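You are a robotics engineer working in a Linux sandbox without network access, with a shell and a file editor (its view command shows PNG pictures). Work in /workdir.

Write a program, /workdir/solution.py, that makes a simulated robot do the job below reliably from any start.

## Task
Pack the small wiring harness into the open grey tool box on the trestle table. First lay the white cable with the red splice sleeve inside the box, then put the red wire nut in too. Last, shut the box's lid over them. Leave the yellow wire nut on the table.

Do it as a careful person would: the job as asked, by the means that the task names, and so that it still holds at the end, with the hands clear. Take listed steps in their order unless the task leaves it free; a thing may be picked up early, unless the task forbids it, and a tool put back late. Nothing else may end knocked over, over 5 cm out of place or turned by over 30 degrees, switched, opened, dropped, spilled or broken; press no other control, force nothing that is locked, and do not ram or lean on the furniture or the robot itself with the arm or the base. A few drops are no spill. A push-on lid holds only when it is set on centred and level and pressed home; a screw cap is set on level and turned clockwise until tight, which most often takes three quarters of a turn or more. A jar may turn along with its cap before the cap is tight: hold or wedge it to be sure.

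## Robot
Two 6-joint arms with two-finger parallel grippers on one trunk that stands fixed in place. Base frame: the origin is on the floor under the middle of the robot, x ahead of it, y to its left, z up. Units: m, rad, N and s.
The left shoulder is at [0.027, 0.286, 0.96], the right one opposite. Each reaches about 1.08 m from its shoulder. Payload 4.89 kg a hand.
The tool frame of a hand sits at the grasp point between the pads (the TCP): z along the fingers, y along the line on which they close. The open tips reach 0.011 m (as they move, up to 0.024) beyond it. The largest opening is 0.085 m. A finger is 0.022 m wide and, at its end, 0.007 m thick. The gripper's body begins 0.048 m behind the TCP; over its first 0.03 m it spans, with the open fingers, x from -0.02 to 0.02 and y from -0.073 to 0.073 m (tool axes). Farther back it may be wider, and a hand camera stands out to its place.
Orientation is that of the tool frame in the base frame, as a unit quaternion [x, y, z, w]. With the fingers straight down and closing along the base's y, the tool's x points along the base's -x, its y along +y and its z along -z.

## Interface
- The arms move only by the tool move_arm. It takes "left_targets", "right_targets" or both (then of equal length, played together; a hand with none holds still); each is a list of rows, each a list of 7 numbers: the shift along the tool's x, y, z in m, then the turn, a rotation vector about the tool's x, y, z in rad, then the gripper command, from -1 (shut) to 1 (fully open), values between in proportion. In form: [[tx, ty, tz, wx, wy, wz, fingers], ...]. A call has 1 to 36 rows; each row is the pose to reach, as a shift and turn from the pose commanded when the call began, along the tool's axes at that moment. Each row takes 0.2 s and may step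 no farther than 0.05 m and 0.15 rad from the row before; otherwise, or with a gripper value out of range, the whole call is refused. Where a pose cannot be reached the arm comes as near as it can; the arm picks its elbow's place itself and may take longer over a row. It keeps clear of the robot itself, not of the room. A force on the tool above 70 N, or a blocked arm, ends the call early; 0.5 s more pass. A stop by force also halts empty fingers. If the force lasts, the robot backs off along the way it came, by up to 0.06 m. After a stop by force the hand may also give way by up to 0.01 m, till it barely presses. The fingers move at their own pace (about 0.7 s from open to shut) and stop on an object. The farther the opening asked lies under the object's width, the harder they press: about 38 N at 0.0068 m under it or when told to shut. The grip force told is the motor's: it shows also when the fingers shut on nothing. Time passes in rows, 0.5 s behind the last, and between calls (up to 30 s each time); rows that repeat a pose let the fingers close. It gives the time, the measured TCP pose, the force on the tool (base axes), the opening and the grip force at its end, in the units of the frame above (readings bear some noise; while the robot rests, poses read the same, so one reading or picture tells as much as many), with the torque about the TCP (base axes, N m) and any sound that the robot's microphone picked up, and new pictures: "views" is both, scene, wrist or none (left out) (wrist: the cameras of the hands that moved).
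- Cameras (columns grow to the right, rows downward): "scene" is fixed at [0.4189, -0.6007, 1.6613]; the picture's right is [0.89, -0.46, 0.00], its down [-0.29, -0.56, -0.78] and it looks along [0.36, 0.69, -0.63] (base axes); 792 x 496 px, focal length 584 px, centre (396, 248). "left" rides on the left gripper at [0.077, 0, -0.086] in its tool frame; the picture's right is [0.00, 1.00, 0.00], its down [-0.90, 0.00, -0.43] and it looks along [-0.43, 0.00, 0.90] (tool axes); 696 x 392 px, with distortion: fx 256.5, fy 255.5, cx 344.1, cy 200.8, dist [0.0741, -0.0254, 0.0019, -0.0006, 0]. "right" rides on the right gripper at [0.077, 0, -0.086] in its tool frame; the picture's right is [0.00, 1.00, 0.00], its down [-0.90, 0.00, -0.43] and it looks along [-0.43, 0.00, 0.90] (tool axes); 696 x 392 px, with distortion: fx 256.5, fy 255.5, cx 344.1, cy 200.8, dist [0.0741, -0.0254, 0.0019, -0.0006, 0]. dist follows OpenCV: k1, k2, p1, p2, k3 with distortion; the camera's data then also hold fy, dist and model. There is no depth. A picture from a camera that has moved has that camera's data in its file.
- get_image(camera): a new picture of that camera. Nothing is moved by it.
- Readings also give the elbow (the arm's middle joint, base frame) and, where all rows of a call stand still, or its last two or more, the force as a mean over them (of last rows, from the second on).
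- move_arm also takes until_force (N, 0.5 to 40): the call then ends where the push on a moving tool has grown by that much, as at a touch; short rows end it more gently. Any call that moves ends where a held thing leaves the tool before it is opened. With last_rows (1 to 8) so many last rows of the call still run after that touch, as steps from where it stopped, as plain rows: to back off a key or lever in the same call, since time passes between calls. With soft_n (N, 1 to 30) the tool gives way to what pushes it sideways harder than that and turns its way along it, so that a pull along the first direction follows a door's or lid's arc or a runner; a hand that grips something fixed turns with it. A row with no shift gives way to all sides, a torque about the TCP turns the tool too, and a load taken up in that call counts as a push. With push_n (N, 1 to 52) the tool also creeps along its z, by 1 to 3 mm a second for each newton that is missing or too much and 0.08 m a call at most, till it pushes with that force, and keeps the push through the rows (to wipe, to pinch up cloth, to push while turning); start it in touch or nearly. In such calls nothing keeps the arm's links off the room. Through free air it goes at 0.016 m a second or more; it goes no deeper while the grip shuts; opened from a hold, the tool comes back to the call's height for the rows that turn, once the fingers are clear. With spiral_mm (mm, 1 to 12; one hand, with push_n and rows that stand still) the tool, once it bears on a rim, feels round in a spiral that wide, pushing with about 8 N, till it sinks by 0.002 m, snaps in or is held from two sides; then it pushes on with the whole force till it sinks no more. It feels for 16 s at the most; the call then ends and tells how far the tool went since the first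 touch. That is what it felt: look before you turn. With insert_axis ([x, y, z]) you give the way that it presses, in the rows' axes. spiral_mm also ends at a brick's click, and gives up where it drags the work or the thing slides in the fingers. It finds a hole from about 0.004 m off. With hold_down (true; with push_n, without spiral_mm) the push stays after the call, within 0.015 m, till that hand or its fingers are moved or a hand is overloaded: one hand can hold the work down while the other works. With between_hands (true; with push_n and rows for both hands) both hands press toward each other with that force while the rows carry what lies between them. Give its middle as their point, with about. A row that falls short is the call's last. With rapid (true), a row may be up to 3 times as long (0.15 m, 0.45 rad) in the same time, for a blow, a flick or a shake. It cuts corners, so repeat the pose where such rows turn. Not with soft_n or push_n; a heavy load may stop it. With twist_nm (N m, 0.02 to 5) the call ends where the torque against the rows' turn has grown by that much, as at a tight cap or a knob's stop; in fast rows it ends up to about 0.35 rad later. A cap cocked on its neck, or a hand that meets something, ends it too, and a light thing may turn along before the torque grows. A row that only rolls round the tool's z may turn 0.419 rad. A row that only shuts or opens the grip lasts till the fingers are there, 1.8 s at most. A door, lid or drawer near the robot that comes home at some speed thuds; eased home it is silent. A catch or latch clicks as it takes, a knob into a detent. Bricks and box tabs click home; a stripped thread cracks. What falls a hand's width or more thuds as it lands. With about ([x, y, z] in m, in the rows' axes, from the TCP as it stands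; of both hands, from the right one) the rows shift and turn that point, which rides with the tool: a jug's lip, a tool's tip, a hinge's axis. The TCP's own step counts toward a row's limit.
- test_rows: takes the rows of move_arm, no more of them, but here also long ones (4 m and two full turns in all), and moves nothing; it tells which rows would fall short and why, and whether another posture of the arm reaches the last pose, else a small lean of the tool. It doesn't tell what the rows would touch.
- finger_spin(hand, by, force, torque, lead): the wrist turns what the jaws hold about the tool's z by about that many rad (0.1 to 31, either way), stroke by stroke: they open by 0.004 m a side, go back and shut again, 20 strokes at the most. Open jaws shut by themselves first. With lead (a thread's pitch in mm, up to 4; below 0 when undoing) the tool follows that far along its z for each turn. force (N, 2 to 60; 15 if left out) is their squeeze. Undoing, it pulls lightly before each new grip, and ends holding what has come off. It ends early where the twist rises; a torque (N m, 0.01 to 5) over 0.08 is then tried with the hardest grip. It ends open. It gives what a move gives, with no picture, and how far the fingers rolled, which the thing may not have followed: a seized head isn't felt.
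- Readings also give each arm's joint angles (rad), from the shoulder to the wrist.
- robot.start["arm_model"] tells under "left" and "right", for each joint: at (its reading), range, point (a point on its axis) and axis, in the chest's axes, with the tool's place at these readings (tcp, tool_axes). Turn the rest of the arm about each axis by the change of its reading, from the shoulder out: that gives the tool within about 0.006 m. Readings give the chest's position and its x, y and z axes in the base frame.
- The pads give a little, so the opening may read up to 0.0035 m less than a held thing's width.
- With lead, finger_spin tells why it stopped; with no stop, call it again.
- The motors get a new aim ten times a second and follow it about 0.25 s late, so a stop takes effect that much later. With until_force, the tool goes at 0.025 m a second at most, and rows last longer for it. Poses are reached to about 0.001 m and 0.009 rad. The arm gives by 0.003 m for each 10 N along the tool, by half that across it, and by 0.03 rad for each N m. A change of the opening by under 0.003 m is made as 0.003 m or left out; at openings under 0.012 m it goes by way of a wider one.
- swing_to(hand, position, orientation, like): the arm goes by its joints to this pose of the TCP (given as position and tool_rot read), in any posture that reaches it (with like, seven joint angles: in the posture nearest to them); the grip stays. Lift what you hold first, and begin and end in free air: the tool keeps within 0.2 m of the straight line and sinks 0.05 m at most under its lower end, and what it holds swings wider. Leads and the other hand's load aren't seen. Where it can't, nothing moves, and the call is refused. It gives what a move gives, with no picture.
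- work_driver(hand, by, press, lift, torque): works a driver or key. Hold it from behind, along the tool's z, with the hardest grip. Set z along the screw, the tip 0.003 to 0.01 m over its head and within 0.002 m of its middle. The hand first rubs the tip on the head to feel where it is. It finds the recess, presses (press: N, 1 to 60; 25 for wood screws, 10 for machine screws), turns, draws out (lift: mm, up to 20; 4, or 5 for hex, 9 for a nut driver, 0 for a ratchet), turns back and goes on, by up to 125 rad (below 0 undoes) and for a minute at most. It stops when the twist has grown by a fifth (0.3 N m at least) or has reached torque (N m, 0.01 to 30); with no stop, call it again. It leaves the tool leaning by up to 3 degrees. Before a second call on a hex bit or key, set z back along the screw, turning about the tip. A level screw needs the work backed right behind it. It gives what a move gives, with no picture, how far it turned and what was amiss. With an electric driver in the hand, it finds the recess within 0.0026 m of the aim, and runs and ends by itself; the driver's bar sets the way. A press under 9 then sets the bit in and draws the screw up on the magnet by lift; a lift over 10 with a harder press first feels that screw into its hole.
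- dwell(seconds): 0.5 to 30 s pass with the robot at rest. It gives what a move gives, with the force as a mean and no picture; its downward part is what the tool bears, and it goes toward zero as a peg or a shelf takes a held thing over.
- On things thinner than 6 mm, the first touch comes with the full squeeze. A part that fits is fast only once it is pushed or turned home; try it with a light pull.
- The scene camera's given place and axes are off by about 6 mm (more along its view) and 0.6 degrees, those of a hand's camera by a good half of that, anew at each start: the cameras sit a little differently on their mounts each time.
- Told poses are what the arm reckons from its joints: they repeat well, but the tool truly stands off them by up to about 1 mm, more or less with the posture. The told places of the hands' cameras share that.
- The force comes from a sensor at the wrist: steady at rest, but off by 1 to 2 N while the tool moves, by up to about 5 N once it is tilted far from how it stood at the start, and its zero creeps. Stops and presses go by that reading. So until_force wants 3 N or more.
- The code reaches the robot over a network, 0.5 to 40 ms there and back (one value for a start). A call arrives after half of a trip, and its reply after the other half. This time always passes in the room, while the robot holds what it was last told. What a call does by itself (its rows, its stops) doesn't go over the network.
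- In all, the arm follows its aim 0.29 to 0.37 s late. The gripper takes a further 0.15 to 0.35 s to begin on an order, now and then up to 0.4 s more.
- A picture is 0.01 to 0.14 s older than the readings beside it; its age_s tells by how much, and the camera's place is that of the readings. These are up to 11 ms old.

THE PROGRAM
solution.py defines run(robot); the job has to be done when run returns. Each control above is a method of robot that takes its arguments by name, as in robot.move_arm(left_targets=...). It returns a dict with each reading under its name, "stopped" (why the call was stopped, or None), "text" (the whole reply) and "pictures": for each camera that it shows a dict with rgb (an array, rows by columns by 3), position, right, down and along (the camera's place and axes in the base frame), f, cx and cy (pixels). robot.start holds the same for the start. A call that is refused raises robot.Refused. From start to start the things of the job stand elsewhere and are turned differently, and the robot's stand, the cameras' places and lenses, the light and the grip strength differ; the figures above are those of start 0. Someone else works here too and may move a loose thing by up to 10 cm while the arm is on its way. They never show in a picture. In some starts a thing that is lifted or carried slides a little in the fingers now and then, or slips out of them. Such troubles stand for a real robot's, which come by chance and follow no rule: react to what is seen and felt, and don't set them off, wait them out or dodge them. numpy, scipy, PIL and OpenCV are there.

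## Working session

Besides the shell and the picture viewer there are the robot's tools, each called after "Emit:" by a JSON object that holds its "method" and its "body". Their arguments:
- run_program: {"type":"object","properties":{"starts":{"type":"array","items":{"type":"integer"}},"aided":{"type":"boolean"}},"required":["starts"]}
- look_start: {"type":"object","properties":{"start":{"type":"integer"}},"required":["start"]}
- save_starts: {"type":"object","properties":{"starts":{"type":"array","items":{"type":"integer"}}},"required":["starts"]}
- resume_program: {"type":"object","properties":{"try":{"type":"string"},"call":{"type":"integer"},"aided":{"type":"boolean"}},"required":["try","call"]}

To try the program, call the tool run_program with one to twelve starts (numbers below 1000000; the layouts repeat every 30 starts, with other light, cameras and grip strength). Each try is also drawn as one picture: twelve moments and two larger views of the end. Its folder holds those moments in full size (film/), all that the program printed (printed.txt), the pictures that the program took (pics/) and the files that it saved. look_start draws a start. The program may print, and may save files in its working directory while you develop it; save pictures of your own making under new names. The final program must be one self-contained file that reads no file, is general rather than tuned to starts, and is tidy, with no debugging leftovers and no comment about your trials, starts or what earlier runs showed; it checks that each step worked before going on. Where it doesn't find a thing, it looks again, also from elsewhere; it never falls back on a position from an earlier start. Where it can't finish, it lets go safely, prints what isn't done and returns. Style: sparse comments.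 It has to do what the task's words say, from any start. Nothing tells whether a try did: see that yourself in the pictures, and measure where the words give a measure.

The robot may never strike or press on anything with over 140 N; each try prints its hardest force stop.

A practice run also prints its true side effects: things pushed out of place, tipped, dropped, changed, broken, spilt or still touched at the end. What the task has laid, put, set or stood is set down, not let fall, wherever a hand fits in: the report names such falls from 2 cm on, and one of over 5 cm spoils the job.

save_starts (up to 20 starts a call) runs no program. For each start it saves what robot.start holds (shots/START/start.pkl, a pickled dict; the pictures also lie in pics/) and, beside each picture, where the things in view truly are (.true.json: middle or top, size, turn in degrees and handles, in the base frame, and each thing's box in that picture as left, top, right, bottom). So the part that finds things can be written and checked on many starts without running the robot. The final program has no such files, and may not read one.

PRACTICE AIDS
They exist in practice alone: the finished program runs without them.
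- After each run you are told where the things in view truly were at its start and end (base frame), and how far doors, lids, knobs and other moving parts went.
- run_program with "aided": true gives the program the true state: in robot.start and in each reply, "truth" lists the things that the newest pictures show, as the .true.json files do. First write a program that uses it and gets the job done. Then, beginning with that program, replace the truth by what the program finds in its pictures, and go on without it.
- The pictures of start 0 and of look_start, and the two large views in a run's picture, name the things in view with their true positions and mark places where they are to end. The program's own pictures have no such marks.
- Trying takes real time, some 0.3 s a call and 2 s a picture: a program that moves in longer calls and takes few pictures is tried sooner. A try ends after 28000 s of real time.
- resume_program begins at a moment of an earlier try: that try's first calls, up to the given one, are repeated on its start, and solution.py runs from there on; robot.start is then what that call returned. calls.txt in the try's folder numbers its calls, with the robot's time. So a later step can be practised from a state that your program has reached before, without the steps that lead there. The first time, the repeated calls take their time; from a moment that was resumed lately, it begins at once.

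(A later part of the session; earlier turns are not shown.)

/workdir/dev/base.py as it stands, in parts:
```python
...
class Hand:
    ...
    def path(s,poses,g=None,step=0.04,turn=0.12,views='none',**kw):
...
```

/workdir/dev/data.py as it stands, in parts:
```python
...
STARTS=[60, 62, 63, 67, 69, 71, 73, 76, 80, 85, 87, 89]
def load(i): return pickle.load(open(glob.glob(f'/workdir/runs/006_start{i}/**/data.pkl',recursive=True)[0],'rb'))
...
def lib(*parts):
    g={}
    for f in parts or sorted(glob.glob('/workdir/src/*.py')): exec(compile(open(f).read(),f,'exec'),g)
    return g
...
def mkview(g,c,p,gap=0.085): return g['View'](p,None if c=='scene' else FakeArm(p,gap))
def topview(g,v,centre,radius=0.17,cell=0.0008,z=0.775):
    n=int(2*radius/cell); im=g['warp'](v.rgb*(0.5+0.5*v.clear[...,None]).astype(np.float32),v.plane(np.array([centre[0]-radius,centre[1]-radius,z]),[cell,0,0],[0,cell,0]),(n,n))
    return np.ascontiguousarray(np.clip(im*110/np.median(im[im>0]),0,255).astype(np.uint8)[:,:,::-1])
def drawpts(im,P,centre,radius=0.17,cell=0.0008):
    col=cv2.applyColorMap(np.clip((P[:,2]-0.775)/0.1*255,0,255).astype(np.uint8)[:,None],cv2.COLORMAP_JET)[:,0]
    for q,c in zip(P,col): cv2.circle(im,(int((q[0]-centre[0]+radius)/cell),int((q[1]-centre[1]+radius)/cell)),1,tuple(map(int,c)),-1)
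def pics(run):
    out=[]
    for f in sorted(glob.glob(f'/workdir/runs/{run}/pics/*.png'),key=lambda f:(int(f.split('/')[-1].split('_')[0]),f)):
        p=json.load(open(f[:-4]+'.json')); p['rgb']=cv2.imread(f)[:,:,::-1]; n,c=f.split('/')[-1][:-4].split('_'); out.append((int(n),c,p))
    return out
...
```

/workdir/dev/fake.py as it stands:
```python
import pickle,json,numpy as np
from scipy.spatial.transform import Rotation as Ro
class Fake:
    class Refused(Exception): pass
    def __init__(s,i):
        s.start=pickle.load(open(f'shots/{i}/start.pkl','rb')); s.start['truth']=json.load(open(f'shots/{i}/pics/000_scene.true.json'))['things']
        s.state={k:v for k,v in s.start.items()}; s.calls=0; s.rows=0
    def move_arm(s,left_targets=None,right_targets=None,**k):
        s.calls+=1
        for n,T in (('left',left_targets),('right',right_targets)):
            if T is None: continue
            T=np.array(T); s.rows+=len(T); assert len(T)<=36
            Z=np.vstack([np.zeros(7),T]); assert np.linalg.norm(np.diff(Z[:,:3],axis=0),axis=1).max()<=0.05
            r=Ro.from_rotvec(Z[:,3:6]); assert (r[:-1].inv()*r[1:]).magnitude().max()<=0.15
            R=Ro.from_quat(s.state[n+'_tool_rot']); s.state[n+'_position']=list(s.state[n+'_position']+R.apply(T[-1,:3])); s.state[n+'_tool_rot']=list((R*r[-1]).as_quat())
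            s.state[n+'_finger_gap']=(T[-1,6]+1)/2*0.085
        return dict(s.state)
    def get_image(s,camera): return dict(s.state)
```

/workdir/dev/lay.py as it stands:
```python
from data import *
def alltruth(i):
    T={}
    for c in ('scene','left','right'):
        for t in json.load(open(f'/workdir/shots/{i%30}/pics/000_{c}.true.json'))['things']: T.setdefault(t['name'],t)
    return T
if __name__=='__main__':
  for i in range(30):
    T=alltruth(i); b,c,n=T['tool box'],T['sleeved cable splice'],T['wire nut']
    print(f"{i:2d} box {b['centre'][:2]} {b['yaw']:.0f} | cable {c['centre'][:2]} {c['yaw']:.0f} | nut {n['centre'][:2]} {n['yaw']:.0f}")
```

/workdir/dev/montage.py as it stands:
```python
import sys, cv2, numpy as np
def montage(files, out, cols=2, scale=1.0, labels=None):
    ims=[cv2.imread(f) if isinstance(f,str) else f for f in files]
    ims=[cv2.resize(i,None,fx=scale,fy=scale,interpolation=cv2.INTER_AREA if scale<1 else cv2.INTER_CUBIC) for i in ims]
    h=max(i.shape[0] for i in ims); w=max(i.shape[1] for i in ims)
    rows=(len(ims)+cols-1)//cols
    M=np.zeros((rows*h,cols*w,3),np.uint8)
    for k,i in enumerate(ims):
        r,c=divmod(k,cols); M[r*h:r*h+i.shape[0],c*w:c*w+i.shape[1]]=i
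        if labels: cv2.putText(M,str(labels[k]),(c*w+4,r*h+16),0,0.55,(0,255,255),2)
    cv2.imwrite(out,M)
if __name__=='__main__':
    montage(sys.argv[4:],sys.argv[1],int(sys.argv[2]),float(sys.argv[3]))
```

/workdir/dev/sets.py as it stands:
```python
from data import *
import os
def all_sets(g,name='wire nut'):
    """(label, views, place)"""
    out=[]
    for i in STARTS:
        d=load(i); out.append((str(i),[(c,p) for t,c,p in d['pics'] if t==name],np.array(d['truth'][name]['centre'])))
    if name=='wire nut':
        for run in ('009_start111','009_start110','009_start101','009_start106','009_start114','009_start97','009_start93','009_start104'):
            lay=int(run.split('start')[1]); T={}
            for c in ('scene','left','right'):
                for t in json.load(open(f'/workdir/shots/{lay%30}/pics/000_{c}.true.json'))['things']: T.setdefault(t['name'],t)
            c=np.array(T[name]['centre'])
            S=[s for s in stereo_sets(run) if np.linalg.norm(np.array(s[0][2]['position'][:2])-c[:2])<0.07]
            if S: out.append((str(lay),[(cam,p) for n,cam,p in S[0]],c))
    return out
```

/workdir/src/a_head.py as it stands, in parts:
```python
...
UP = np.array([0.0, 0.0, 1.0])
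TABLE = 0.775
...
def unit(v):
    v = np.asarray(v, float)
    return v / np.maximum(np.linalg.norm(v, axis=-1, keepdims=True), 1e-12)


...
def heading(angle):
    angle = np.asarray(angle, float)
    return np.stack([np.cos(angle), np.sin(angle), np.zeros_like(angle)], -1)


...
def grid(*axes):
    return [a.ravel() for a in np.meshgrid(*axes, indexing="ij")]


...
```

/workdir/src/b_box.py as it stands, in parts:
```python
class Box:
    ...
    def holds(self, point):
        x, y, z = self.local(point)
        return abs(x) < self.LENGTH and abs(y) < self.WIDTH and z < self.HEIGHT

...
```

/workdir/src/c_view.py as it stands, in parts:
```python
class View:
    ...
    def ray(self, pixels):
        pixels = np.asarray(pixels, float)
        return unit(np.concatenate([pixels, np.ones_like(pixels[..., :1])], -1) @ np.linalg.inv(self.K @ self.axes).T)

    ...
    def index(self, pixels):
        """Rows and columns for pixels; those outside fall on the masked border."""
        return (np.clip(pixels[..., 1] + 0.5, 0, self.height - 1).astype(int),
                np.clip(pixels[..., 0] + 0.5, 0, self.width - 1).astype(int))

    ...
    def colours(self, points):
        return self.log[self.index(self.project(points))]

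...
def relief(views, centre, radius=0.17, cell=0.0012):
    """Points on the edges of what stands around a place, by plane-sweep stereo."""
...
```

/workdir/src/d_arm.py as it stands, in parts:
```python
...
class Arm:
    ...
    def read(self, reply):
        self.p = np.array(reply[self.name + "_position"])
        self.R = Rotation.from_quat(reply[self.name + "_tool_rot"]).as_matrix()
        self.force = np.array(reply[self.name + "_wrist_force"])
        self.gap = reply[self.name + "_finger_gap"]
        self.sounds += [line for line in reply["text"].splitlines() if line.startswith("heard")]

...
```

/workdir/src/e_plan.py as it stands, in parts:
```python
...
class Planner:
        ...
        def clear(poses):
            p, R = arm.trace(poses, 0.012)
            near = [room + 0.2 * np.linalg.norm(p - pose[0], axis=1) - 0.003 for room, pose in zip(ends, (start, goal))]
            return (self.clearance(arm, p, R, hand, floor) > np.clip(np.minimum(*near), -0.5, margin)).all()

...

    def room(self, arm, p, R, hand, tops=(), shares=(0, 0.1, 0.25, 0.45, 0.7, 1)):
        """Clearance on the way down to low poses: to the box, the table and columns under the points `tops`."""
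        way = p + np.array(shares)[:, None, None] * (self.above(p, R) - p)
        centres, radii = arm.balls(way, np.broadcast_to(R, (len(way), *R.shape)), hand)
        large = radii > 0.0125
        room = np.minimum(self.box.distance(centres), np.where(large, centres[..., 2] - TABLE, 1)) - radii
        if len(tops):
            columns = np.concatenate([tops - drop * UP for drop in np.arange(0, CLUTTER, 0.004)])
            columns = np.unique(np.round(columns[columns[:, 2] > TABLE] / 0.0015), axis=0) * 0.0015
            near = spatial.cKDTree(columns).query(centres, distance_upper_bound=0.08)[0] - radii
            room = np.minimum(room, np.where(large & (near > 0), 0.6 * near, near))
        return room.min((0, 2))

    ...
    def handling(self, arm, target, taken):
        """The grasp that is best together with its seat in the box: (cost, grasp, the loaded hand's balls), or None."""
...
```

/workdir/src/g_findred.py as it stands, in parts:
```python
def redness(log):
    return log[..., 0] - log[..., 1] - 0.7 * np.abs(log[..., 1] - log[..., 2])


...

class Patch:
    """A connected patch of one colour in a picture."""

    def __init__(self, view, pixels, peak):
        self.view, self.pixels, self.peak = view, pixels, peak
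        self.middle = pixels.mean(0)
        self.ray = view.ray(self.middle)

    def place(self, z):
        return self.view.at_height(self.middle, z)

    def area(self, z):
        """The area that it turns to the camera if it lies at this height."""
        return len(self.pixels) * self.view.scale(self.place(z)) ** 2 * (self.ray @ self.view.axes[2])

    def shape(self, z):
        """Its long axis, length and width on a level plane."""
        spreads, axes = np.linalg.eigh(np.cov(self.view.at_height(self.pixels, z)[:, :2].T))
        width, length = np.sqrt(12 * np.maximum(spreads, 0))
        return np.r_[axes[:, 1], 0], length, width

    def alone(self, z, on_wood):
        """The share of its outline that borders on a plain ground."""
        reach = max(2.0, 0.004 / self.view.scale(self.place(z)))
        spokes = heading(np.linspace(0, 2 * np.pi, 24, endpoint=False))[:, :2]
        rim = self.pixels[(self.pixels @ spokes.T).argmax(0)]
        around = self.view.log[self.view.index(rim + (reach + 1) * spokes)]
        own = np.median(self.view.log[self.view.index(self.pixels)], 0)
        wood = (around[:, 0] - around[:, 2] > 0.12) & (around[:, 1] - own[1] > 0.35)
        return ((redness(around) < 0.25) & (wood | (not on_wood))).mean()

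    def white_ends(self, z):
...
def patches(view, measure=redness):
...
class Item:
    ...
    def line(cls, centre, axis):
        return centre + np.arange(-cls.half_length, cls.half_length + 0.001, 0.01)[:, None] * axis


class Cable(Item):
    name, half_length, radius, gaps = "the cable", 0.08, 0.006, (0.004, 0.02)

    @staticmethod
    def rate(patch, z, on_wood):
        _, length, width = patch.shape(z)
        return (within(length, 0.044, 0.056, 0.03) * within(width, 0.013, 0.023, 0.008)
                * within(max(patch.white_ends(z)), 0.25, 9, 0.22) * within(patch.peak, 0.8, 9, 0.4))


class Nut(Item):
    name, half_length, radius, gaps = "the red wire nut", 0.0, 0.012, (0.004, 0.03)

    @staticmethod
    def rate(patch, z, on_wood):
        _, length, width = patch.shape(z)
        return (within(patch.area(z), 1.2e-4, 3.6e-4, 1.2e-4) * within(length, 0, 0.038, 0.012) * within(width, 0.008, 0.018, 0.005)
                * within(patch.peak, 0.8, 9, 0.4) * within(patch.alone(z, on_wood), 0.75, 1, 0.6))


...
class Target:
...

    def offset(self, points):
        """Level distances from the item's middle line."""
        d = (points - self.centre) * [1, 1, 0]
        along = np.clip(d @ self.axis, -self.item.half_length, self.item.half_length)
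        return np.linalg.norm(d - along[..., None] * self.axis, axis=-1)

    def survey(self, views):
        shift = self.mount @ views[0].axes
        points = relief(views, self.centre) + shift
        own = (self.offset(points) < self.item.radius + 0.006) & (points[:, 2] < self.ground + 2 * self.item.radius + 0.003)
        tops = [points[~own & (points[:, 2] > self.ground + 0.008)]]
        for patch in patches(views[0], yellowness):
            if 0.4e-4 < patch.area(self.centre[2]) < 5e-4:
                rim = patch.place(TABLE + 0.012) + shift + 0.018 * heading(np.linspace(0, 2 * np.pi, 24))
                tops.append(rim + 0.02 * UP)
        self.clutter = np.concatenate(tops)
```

```bash
cd /workdir && cp -r src src_v1 && python3 - <<'E'
import re
def sub(f,a,b):
    s=open(f).read(); assert s.count(a)==1,(f,a,s.count(a)); open(f,'w').write(s.replace(a,b))
f='src/g_findred.py'
s=open(f).read(); i=s.index('    def offset(self, points):')
s=s[:i]+'''    def offset(self, points):
        """Level vectors from the item's middle line."""
        d = (points - self.centre) * [1, 1, 0]
        along = np.clip(d @ self.axis, -self.item.half_length, self.item.half_length)
        return d - along[..., None] * self.axis

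    def survey(self, views):
        shift = self.mount @ views[0].axes
        points = relief(views, self.centre)
        red, points = views[0].redness_near(points, 3) > RED, points + shift
        heights = points[:, 2] - self.ground
        own = (np.linalg.norm(self.offset(points), axis=1) < 0.012 + 0.006 * red) & (heights < self.item.height + 0.004)
        points = points[~own & (heights > 0.008)]
        long = spatial.cKDTree(points[:, :2]).query_ball_point(points[:, :2], 0.018, return_length=True) >= 24
        edges = points[long | (points[:, 2] > self.ground + 0.016)]
        edges[:, 2] = np.maximum(edges[:, 2], self.ground + 0.035)
        # Seen from the item, what lies just beyond an edge is taken to be solid too.
        tops = [edges + depth * unit(self.offset(edges)) for depth in (0, 0.006, 0.012)]
        for patch in patches(views[0], yellowness):
            if 0.4e-4 < patch.area(self.centre[2]) < 5e-4:
                rim = patch.place(TABLE + 0.012) + shift + 0.018 * heading(np.linspace(0, 2 * np.pi, 24))
                tops.append(rim + 0.02 * UP)
        self.clutter = np.concatenate(tops)
'''
s=s.replace('red, points = views[0].redness_near(points, 3) > RED, points + shift','red, points = red_near(views[0], points, 0.004), points + shift')
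open(f,'w').write(s)
sub(f,'''class Patch:''','''def red_near(view, points, reach):
    """Whether a picture shows red within some distance of each point."""
    offsets = np.column_stack(grid(*[np.linspace(-reach, reach, 5)] * 2)) @ view.axes[:2]
    return (redness(view.colours(points[:, None] + offsets)) > 0.38).any(1)


class Patch:''')
sub(f,'name, half_length, radius, gaps = "the cable", 0.08, 0.006, (0.004, 0.02)','name, half_length, height, gaps = "the cable", 0.08, 0.011, (0.004, 0.02)')
sub(f,'name, half_length, radius, gaps = "the red wire nut", 0.0, 0.012, (0.004, 0.03)','name, half_length, height, gaps = "the red wire nut", 0.0, 0.026, (0.004, 0.03)')
sub('src/e_plan.py','shares=(0, 0.1, 0.25, 0.45, 0.7, 1)','shares=(0, 0.03, 0.07, 0.14, 0.25, 0.45, 0.7, 1)')
E
cat > dev/t_grasp.py <<'E'
from sets import *
from lay import alltruth
from fake import Fake
import time
g=lib(); ims=[]; L=[]; np.set_printoptions(precision=3,suppress=True,linewidth=200)
R_=Fake(1)
def mk(n):
    try: return g['Arm'](R_,n)
    except TypeError: return g['Arm'](R_,n,[])
arms=[mk('left'),mk('right')]
for lab,P,c in all_sets(g):
    V=[mkview(g,cam,p) for cam,p in P]; b=alltruth(int(lab))['tool box']; pl=g['Planner'](); pl.box=box=g['Box'](*b['centre'][:2],np.radians(b['yaw']))
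    item=g['Nut']; c=np.r_[c[:2],0.782]; S=[g['best_near'](item,v,box,c,0.025) for v in V]
    t=g['Target'](item,[s[1] for s in S if s],box); t.survey(V[:5]); t0=time.time()
    for arm in arms:
        H=pl.handling(arm,t,np.zeros((0,3)))
        if H: break
    rad,cell=0.07,0.0005; sh=t.mount@V[0].axes
    im=topview(g,V[0],t.centre-sh,rad,cell); drawpts(im,t.clutter,t.centre,rad,cell); p,R=H[1]
    px=lambda q:(int((q[0]-t.centre[0]+rad)/cell),int((q[1]-t.centre[1]+rad)/cell))
    for zz,col in ((0.0228,(255,255,255)),(-0.012,(255,0,255))):
      for s in (-1,1):
        Q=[p+R@[x,s*y,zz] for x,y in ((-.011,.018),(.011,.018),(.011,.025),(-.011,.025))]
        cv2.polylines(im,[np.array([px(q) for q in Q])],True,col,1)
    room=pl.room(arm,p[None],R[None],g['hand_balls'](0.036),t.clutter)[0]
    ims.append(im); L.append(f'{lab} {arm.name[0]} c{H[0]*1000:.0f} room {room*1000:.0f} lean {np.degrees(np.arccos(min(1,-R[2,2]))):.0f}'); print(L[-1],len(t.clutter),f'{time.time()-t0:.1f}s',sum(s is not None for s in S),len(S))
montage(ims,'view/a.png',5,1,L)
E
python3 dev/t_grasp.py
```

```text
60 r c11 room 10 lean 22 8142 6.6s 5 5
62 l c25 room 7 lean 20 5802 1.7s 5 5
63 l c10 room 6 lean 0 1413 1.0s 5 5
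67 l c17 room 5 lean 10 4152 1.6s 5 5
69 l c13 room 9 lean 0 2712 1.7s 5 5
71 l c27 room 3 lean 22 3360 1.5s 5 5
73 l c11 room 10 lean 10 3024 2.1s 5 5
76 l c18 room 2 lean 10 5949 2.1s 5 5
80 l c22 room 6 lean 22 5754 5.1s 5 5
85 l c24 room 9 lean 20 5862 2.1s 5 5
87 l c28 room 9 lean 10 5268 1.9s 5 5
89 l c13 room 9 lean 14 4407 2.4s 5 5
111 r c15 room 8 lean 30 2448 3.6s 6 6
110 l c16 room 7 lean 14 5745 5.1s 6 6
101 l c21 room 4 lean 14 3678 2.3s 6 6
106 l c23 room 1 lean 10 4248 1.8s 6 6
114 l c12 room 7 lean 10 6951 2.8s 6 6
97 l c13 room 7 lean 10 6456 2.8s 6 6
93 l c8 room 8 lean 0 2142 1.3s 6 6
104 l c18 room 9 lean 10 2841 1.7s 6 6
```

View /workdir/view/a.png

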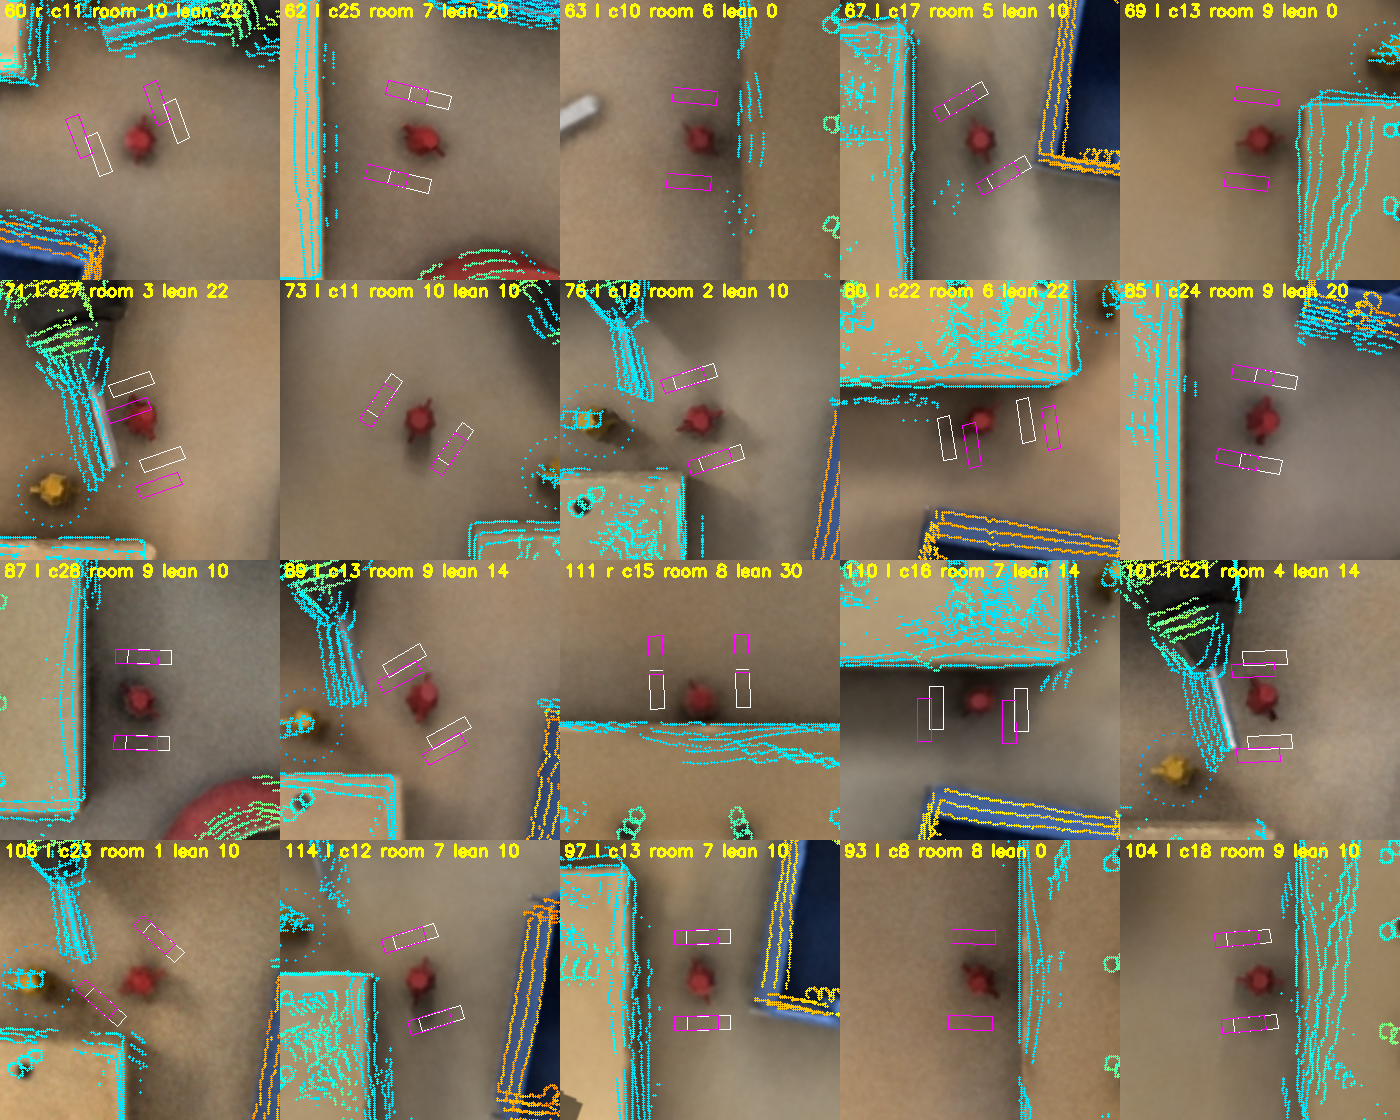

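```bash
cd /workdir && ls runs && cat > dev/t_rate.py <<'E'
from data import *
from lay import alltruth
import os
g=lib(); T=0.775; np.set_printoptions(suppress=True,precision=2,linewidth=200)
rows=[]; crops=[]
def add(v,tr,tag,lab):
    b=tr['tool box']; box=g['Box'](*b['centre'][:2],np.radians(b['yaw']))
    for p in g['patches'](v):
        z=T+0.007; c=p.place(z); tol=0.05 if tag=='scene' else 0.03
        if not(0.15<c[0]<1.15 and abs(c[1])<0.8): continue
        inside=box.holds(p.place(T+0.013))
        d=np.linalg.norm(v.eye-c); kind='scene' if tag=='scene' else 'near' if d<0.42 and p.ray[2]<-0.85 else 'far'
        k='nut' if np.linalg.norm(c[:2]-tr['wire nut']['centre'][:2])<tol else 'cab' if np.linalg.norm(c[:2]-tr['sleeved cable splice']['centre'][:2])<tol else 'box' if inside else 'oth'
        _,l,w=p.shape(z)
        rows.append((kind,k,lab,g['Nut'].rate(p,z,not inside),g['Cable'].rate(p,z,not inside),p.area(z)*1e4,l*1e3,w*1e3,p.peak,p.alone(z,not inside),p.alone(z,False),c[0],c[1]))
        m=p.middle.astype(int); im=np.pad(v.rgb,((24,24),(24,24),(0,0)))[m[1]:m[1]+48,m[0]:m[0]+48]
        crops.append(im.astype(np.uint8)[:,:,::-1])
for i in STARTS:
    d=load(i)
    for t,c,p in d['pics']: add(mkview(g,c,p),d['truth'],c,f'{i}')
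for run in sorted(os.listdir('runs')):
    if run[:3]<'008' or not os.path.isdir(f'runs/{run}/pics'): continue
    if len(sys.argv)>1 and run[:3] not in sys.argv[1:]: continue
    i=int(run.split('start')[1])
    for n,c,p in pics(run):
        if p['position'][2]>1.02: add(mkview(g,c,p),alltruth(i),c,f'{i}/{n}')
pickle.dump((rows,crops),open('view/rate.pkl','wb'))
E
cat > dev/t_rate2.py <<'E'
from data import *
np.set_printoptions(suppress=True,precision=2,linewidth=200)
rows,crops=pickle.load(open('view/rate.pkl','rb'))
print('nutrate cabrate area len wid peak alone alone0')
for kind in('near','far','scene'):
    for k in('nut','cab','oth'):
        A=np.array([r[3:11] for r in rows if r[:2]==(kind,k)]); print(kind,k,len(A))
        if k!='oth' and kind=='near': print(np.percentile(A,[0,5,50,95,100],axis=0))
        elif k!='oth': print(np.percentile(A[:,:2],[0,5,25,50],axis=0).T.ravel())
        else: print(np.sort(A[:,0])[-8:],np.sort(A[:,1])[-8:])
I=sorted([i for i,r in enumerate(rows) if r[:2]==('near','nut')],key=lambda i:rows[i][3])[:16]
J=sorted([i for i,r in enumerate(rows) if r[:2]==('near','oth')],key=lambda i:-rows[i][3])[:16]
K=sorted([i for i,r in enumerate(rows) if r[:2]==('far','oth')],key=lambda i:-rows[i][3])[:8]
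for i in I[:10]+J[:10]: print(rows[i][1:3],np.array(rows[i][3:]))
montage([cv2.resize(crops[i],None,fx=3.5,fy=3.5,interpolation=cv2.INTER_CUBIC) for i in I+J+K],'view/a.png',8,1,[f'{rows[i][2]} {rows[i][3]:.2f}' for i in I+J+K])
E
python3 dev/t_rate.py && python3 dev/t_rate2.py
```

```text
003_start1
004_start2
005_start2
006_start60
006_start62
006_start63
006_start67
006_start69
006_start71
006_start73
006_start76
006_start80
006_start85
006_start87
006_start89
007_start1
007_start2
008_start1
008_start2
009_start101
009_start104
009_start106
009_start110
009_start111
009_start114
009_start117
009_start90
009_start93
009_start97
010_start117
nutrate cabrate area len wid peak alone alone0
near nut 198
[[ 0.24  0.    1.25 11.65 10.49  0.79  0.29  0.92]
 [ 0.44  0.    1.5  12.86 10.82  0.87  0.42  1.  ]
 [ 1.    0.    1.82 15.5  11.87  1.    0.96  1.  ]
 [ 1.    0.    2.65 20.48 14.34  1.12  1.    1.  ]
 [ 1.    0.01  2.95 23.42 15.69  1.18  1.    1.  ]]
near cab 149
[[ 0.    1.    7.19 48.74 15.91  0.94  0.33  1.  ]
 [ 0.    1.    7.88 49.19 16.13  0.96  0.62  1.  ]
 [ 0.    1.    8.33 50.44 16.62  1.05  0.88  1.  ]
 [ 0.    1.    8.73 51.28 17.41  1.11  1.    1.  ]
 [ 0.    1.    9.36 51.83 18.67  1.15  1.    1.  ]]
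near oth 320
[0.15 0.34 0.39 0.46 0.5  0.58 1.   1.  ] [1. 1. 1. 1. 1. 1. 1. 1.]
far nut 136
[0.   0.17 0.79 1.   0.   0.   0.   0.  ]
far cab 106
[0. 0. 0. 0. 0. 1. 1. 1.]
far oth 1042
[0.72 0.78 0.79 0.87 1.   1.   1.   1.  ] [0.51 0.61 0.62 0.63 0.74 0.82 0.85 0.86]
scene nut 62
[0.21 0.26 1.   1.   0.   0.   0.   0.  ]
scene cab 51
[0.   0.   0.   0.   0.   0.   0.91 1.  ]
scene oth 461
[0.74 0.79 0.93 0.93 1.   1.   1.   1.  ] [0.12 0.2  0.33 0.49 0.5  0.73 0.74 0.74]
('nut', '110/106') [ 0.24  0.    1.49 13.74 10.77  0.83  0.29  1.    0.53  0.31]
('nut', '110/119') [ 0.24  0.    1.65 13.64 11.77  0.91  0.29  1.    0.53  0.31]
('nut', '110/108') [ 0.31  0.    1.59 14.37 10.94  0.82  0.33  1.    0.53  0.31]
('nut', '110/73') [ 0.38  0.    1.59 14.02 10.97  0.87  0.38  1.    0.53  0.31]
('nut', '110/85') [ 0.38  0.    1.7  15.02 11.13  0.89  0.38  1.    0.53  0.31]
('nut', '110/94') [ 0.38  0.    1.62 13.05 12.06  0.84  0.38  1.    0.53  0.31]
('nut', '110/116') [ 0.38  0.    1.5  13.48 10.9   0.86  0.38  1.    0.53  0.31]
('nut', '110/180') [ 0.38  0.    1.72 14.88 11.4   0.85  0.38  1.    0.53  0.31]
('nut', '110/99') [ 0.44  0.    1.89 15.22 12.41  0.83  0.42  1.    0.53  0.31]
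('nut', '110/169') [ 0.44  0.    1.61 13.64 11.55  0.82  0.42  1.    0.53  0.31]
('oth', '1/71') [ 1.    0.    1.56 14.08 11.74  1.18  0.92  0.92  1.11  0.32]
('oth', '117/132') [ 1.    0.    2.39 20.44 16.13  1.42  0.83  0.96  1.13  0.31]
('oth', '117/83') [ 0.58  0.03  1.18 22.04  5.94  1.19  0.83  0.83  1.11  0.29]
('oth', '117/126') [ 0.5   0.    1.18 23.31  5.55  1.19  0.79  0.79  1.11  0.29]
('oth', '110/63') [ 0.46  0.    4.16 32.79 14.09  1.05  0.67  0.92  0.84  0.19]
('oth', '110/71') [ 0.39  0.    4.14 33.11 13.94  1.04  0.58  0.96  0.84  0.19]
('oth', '60') [ 0.34  0.    4.1  27.33 16.45  0.92  0.5   0.83  0.27  0.15]
('oth', '1/71') [ 0.15  0.    2.84 39.4   8.6   1.11  0.25  0.58  1.13  0.24]
('oth', '60') [ 0.13  0.    4.15 27.34 17.15  1.11  0.29  0.92  0.27  0.23]
('oth', '90/11') [ 0.06  0.    0.55 29.98  6.39  0.65  0.33  0.38  0.35  0.27]
```

View /workdir/view/a.png

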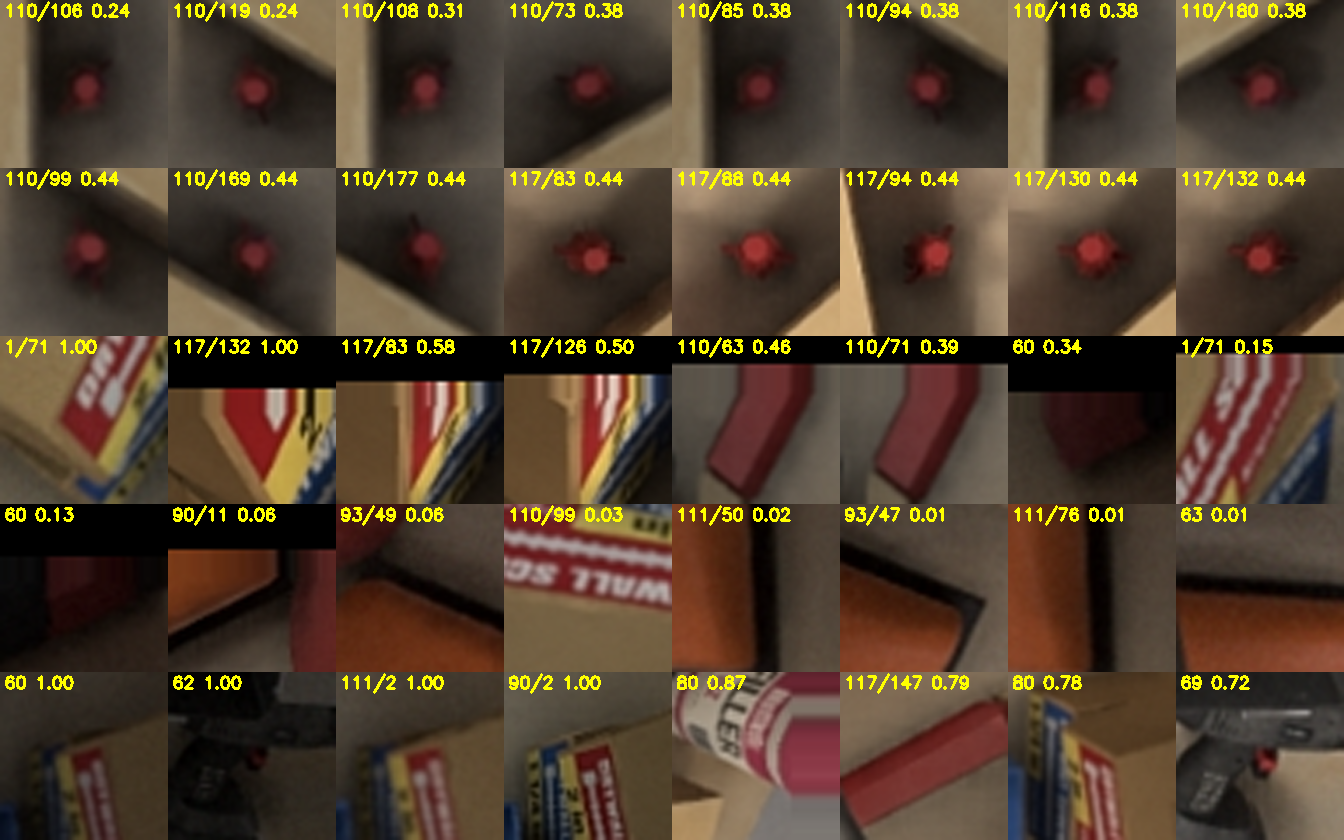

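```bash
cd /workdir && python3 - <<'E'
def sub(f,a,b):
    s=open(f).read(); assert s.count(a)==1,(f,a,s.count(a)); open(f,'w').write(s.replace(a,b))
f='src/g_findred.py'
sub(f,'''        around = self.view.log[self.view.index(rim + (reach + 1) * spokes)]
        own = np.median(self.view.log[self.view.index(self.pixels)], 0)
        wood = (around[:, 0] - around[:, 2] > 0.12) & (around[:, 1] - own[1] > 0.35)
        return ((redness(around) < 0.25) & (wood | (not on_wood))).mean()
''','''        ring = self.view.index(rim + (reach + 1) * spokes)
        around, own = self.view.log[ring], np.median(self.view.log[self.view.index(self.pixels)], 0)
        wood = np.clip((around[:, 1] - own[1] + 0.1) / 0.35, 0, 1) * (around[:, 0] > around[:, 2]) if on_wood else 1
        return (self.view.clear[ring] * (redness(around) < 0.25) * wood).mean()
''')
E
python3 dev/t_rate.py && python3 dev/t_rate2.py
```

```text
nutrate cabrate area len wid peak alone alone0
near nut 198
[[ 0.51  0.    1.25 11.65 10.49  0.79  0.46  0.46]
 [ 0.79  0.    1.5  12.86 10.82  0.87  0.62  1.  ]
 [ 1.    0.    1.82 15.5  11.87  1.    1.    1.  ]
 [ 1.    0.    2.65 20.48 14.34  1.12  1.    1.  ]
 [ 1.    0.01  2.95 23.42 15.69  1.18  1.    1.  ]]
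near cab 149
[[ 0.    1.    7.19 48.74 15.91  0.94  0.79  1.  ]
 [ 0.    1.    7.88 49.19 16.13  0.96  0.91  1.  ]
 [ 0.    1.    8.33 50.44 16.62  1.05  1.    1.  ]
 [ 0.    1.    8.73 51.28 17.41  1.11  1.    1.  ]
 [ 0.    1.    9.36 51.83 18.67  1.15  1.    1.  ]]
near oth 320
[0.28 0.29 0.3  0.32 0.36 0.38 0.42 1.  ] [1. 1. 1. 1. 1. 1. 1. 1.]
far nut 136
[0.01 0.17 0.74 1.   0.   0.   0.   0.  ]
far cab 106
[0. 0. 0. 0. 0. 1. 1. 1.]
far oth 1042
[1. 1. 1. 1. 1. 1. 1. 1.] [0.51 0.61 0.62 0.63 0.74 0.82 0.85 0.86]
scene nut 62
[0.21 0.26 1.   1.   0.   0.   0.   0.  ]
scene cab 51
[0.   0.   0.   0.   0.   0.   0.91 1.  ]
scene oth 461
[0.99 1.   1.   1.   1.   1.   1.   1.  ] [0.12 0.2  0.33 0.49 0.5  0.73 0.74 0.74]
('nut', '2/62') [ 0.51  0.    2.69 20.7  15.07  1.16  0.46  0.46  1.04  0.36]
('nut', '110/94') [ 0.63  0.    1.62 13.05 12.06  0.84  0.53  1.    0.53  0.31]
('nut', '110/108') [ 0.65  0.    1.59 14.37 10.94  0.82  0.54  1.    0.53  0.31]
('nut', '110/106') [ 0.65  0.    1.49 13.74 10.77  0.83  0.54  1.    0.53  0.31]
('nut', '110/73') [ 0.71  0.    1.59 14.02 10.97  0.87  0.57  1.    0.53  0.31]
('nut', '110/169') [ 0.71  0.    1.61 13.64 11.55  0.82  0.58  1.    0.53  0.31]
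('nut', '110/119') [ 0.74  0.    1.65 13.64 11.77  0.91  0.59  1.    0.53  0.31]
('nut', '110/116') [ 0.76  0.    1.5  13.48 10.9   0.86  0.61  1.    0.53  0.31]
('nut', '110/110') [ 0.77  0.    1.95 16.46 11.83  1.    0.61  1.    0.53  0.31]
('nut', '110/99') [ 0.79  0.    1.89 15.22 12.41  0.83  0.62  1.    0.53  0.31]
('oth', '1/71') [ 1.    0.    1.56 14.08 11.74  1.18  0.92  0.92  1.11  0.32]
('oth', '101/55') [ 0.42  0.    3.95 31.49 13.88  1.07  0.51  1.    0.93 -0.02]
('oth', '117/132') [ 0.38  0.    2.39 20.44 16.13  1.42  0.38  0.38  1.13  0.31]
('oth', '76') [ 0.36  0.    3.95 32.51 13.18  0.99  0.45  1.    0.92  0.03]
('oth', '1/71') [ 0.32  0.    2.84 39.4   8.6   1.11  0.37  0.38  1.13  0.24]
('oth', '117/83') [ 0.3   0.03  1.18 22.04  5.94  1.19  0.46  0.46  1.11  0.29]
('oth', '117/126') [ 0.29  0.    1.18 23.31  5.55  1.19  0.5   0.5   1.11  0.29]
('oth', '110/121') [ 0.28  0.    3.35 20.66 16.84  1.    0.32  1.    0.76  0.29]
('oth', '117/60') [ 0.26  0.    3.19 19.57 16.03  1.24  0.31  1.    0.93  0.04]
('oth', '2/62') [ 0.24  0.    4.5  38.57 13.76  1.09  0.88  1.    0.98  0.02]
```

View /workdir/view/a.png

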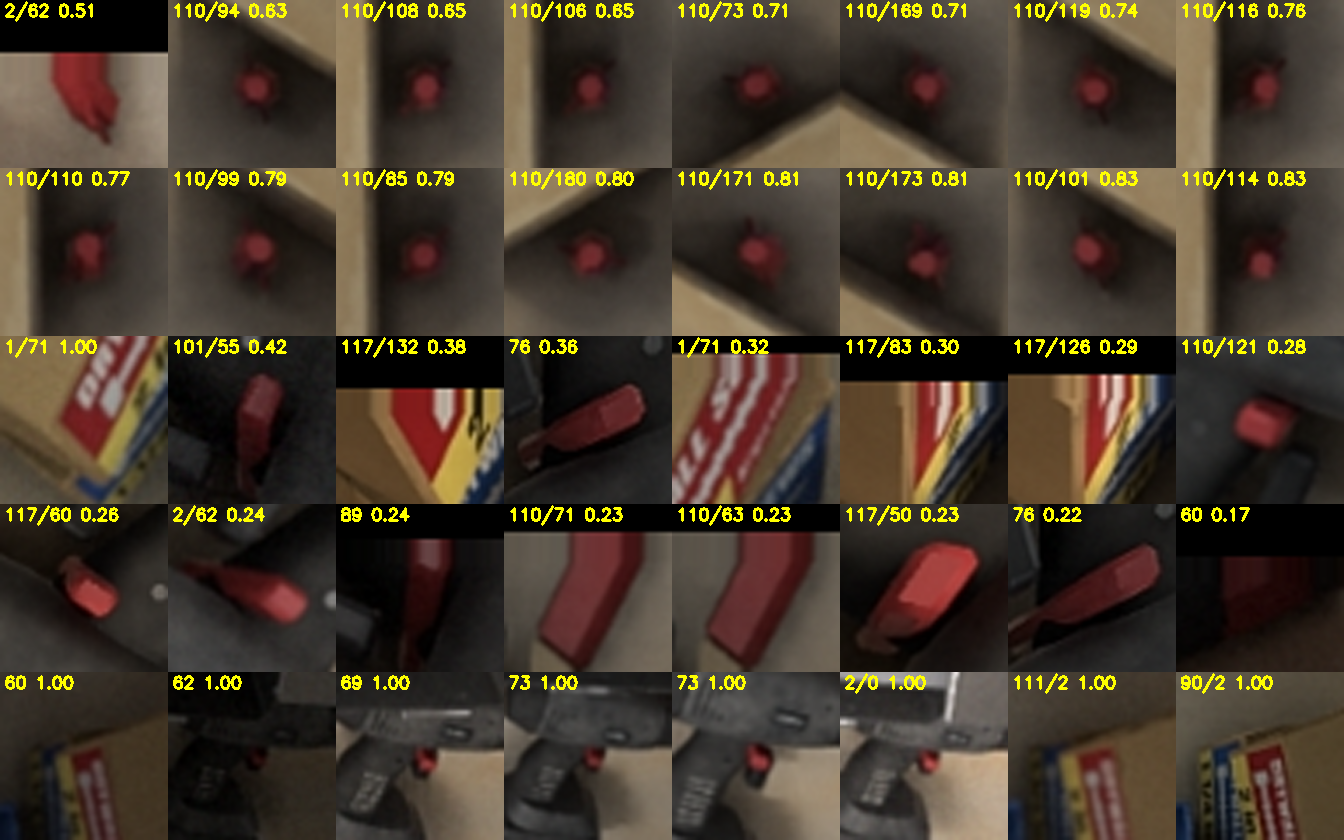

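```bash
cd /workdir && python3 - <<'E'
def sub(f,a,b):
    s=open(f).read(); assert s.count(a)==1,(f,a,s.count(a)); open(f,'w').write(s.replace(a,b))
f='src/g_findred.py'
sub(f,'np.clip((around[:, 1] - own[1] + 0.1) / 0.35, 0, 1) * (around[:, 0] > around[:, 2])','np.clip((around[:, 1] - own[1]) / 0.35, 0, 1) * (around[:, 0] > around[:, 2] + 0.03)')
E
python3 dev/t_rate.py && python3 dev/t_rate2.py
```

```text
nutrate cabrate area len wid peak alone alone0
near nut 198
[[ 0.49  0.    1.25 11.65 10.49  0.79  0.45  0.46]
 [ 0.65  0.    1.5  12.86 10.82  0.87  0.54  1.  ]
 [ 1.    0.    1.82 15.5  11.87  1.    1.    1.  ]
 [ 1.    0.    2.65 20.48 14.34  1.12  1.    1.  ]
 [ 1.    0.01  2.95 23.42 15.69  1.18  1.    1.  ]]
near cab 149
[[ 0.    1.    7.19 48.74 15.91  0.94  0.72  1.  ]
 [ 0.    1.    7.88 49.19 16.13  0.96  0.82  1.  ]
 [ 0.    1.    8.33 50.44 16.62  1.05  0.98  1.  ]
 [ 0.    1.    8.73 51.28 17.41  1.11  1.    1.  ]
 [ 0.    1.    9.36 51.83 18.67  1.15  1.    1.  ]]
near oth 320
[0.17 0.21 0.24 0.26 0.29 0.3  0.38 1.  ] [1. 1. 1. 1. 1. 1. 1. 1.]
far nut 136
[0.   0.17 0.74 1.   0.   0.   0.   0.  ]
far cab 106
[0. 0. 0. 0. 0. 1. 1. 1.]
far oth 1042
[0.87 0.99 1.   1.   1.   1.   1.   1.  ] [0.51 0.61 0.62 0.63 0.74 0.82 0.85 0.86]
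scene nut 62
[0.21 0.26 1.   1.   0.   0.   0.   0.  ]
scene cab 51
[0.   0.   0.   0.   0.   0.   0.91 1.  ]
scene oth 461
[0.93 0.97 1.   1.   1.   1.   1.   1.  ] [0.12 0.2  0.33 0.49 0.5  0.73 0.74 0.74]
('nut', '110/106') [ 0.49  0.    1.49 13.74 10.77  0.83  0.45  1.    0.53  0.31]
('nut', '110/108') [ 0.5   0.    1.59 14.37 10.94  0.82  0.45  1.    0.53  0.31]
('nut', '2/62') [ 0.51  0.    2.69 20.7  15.07  1.16  0.46  0.46  1.04  0.36]
('nut', '110/94') [ 0.53  0.    1.62 13.05 12.06  0.84  0.47  1.    0.53  0.31]
('nut', '110/73') [ 0.56  0.    1.59 14.02 10.97  0.87  0.49  1.    0.53  0.31]
('nut', '110/119') [ 0.58  0.    1.65 13.64 11.77  0.91  0.5   1.    0.53  0.31]
('nut', '110/169') [ 0.62  0.    1.61 13.64 11.55  0.82  0.52  1.    0.53  0.31]
('nut', '110/110') [ 0.63  0.    1.95 16.46 11.83  1.    0.53  1.    0.53  0.31]
('nut', '110/85') [ 0.64  0.    1.7  15.02 11.13  0.89  0.53  1.    0.53  0.31]
('nut', '110/180') [ 0.65  0.    1.72 14.88 11.4   0.85  0.54  1.    0.53  0.31]
('oth', '1/71') [ 1.    0.    1.56 14.08 11.74  1.18  0.92  0.92  1.11  0.32]
('oth', '117/132') [ 0.38  0.    2.39 20.44 16.13  1.42  0.38  0.38  1.13  0.31]
('oth', '117/83') [ 0.3   0.03  1.18 22.04  5.94  1.19  0.46  0.46  1.11  0.29]
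('oth', '117/126') [ 0.29  0.    1.18 23.31  5.55  1.19  0.5   0.5   1.11  0.29]
('oth', '1/71') [ 0.26  0.    2.84 39.4   8.6   1.11  0.33  0.38  1.13  0.24]
('oth', '2/62') [ 0.24  0.    4.5  38.57 13.76  1.09  0.82  1.    0.98  0.02]
('oth', '110/63') [ 0.21  0.    4.16 32.79 14.09  1.05  0.38  0.5   0.84  0.19]
('oth', '110/71') [ 0.17  0.    4.14 33.11 13.94  1.04  0.34  0.5   0.84  0.19]
('oth', '60') [ 0.16  0.    4.15 27.34 17.15  1.11  0.32  0.46  0.27  0.23]
('oth', '117/50') [ 0.15  0.    2.91 19.7  15.54  1.21  0.24  0.96  0.93  0.04]
```

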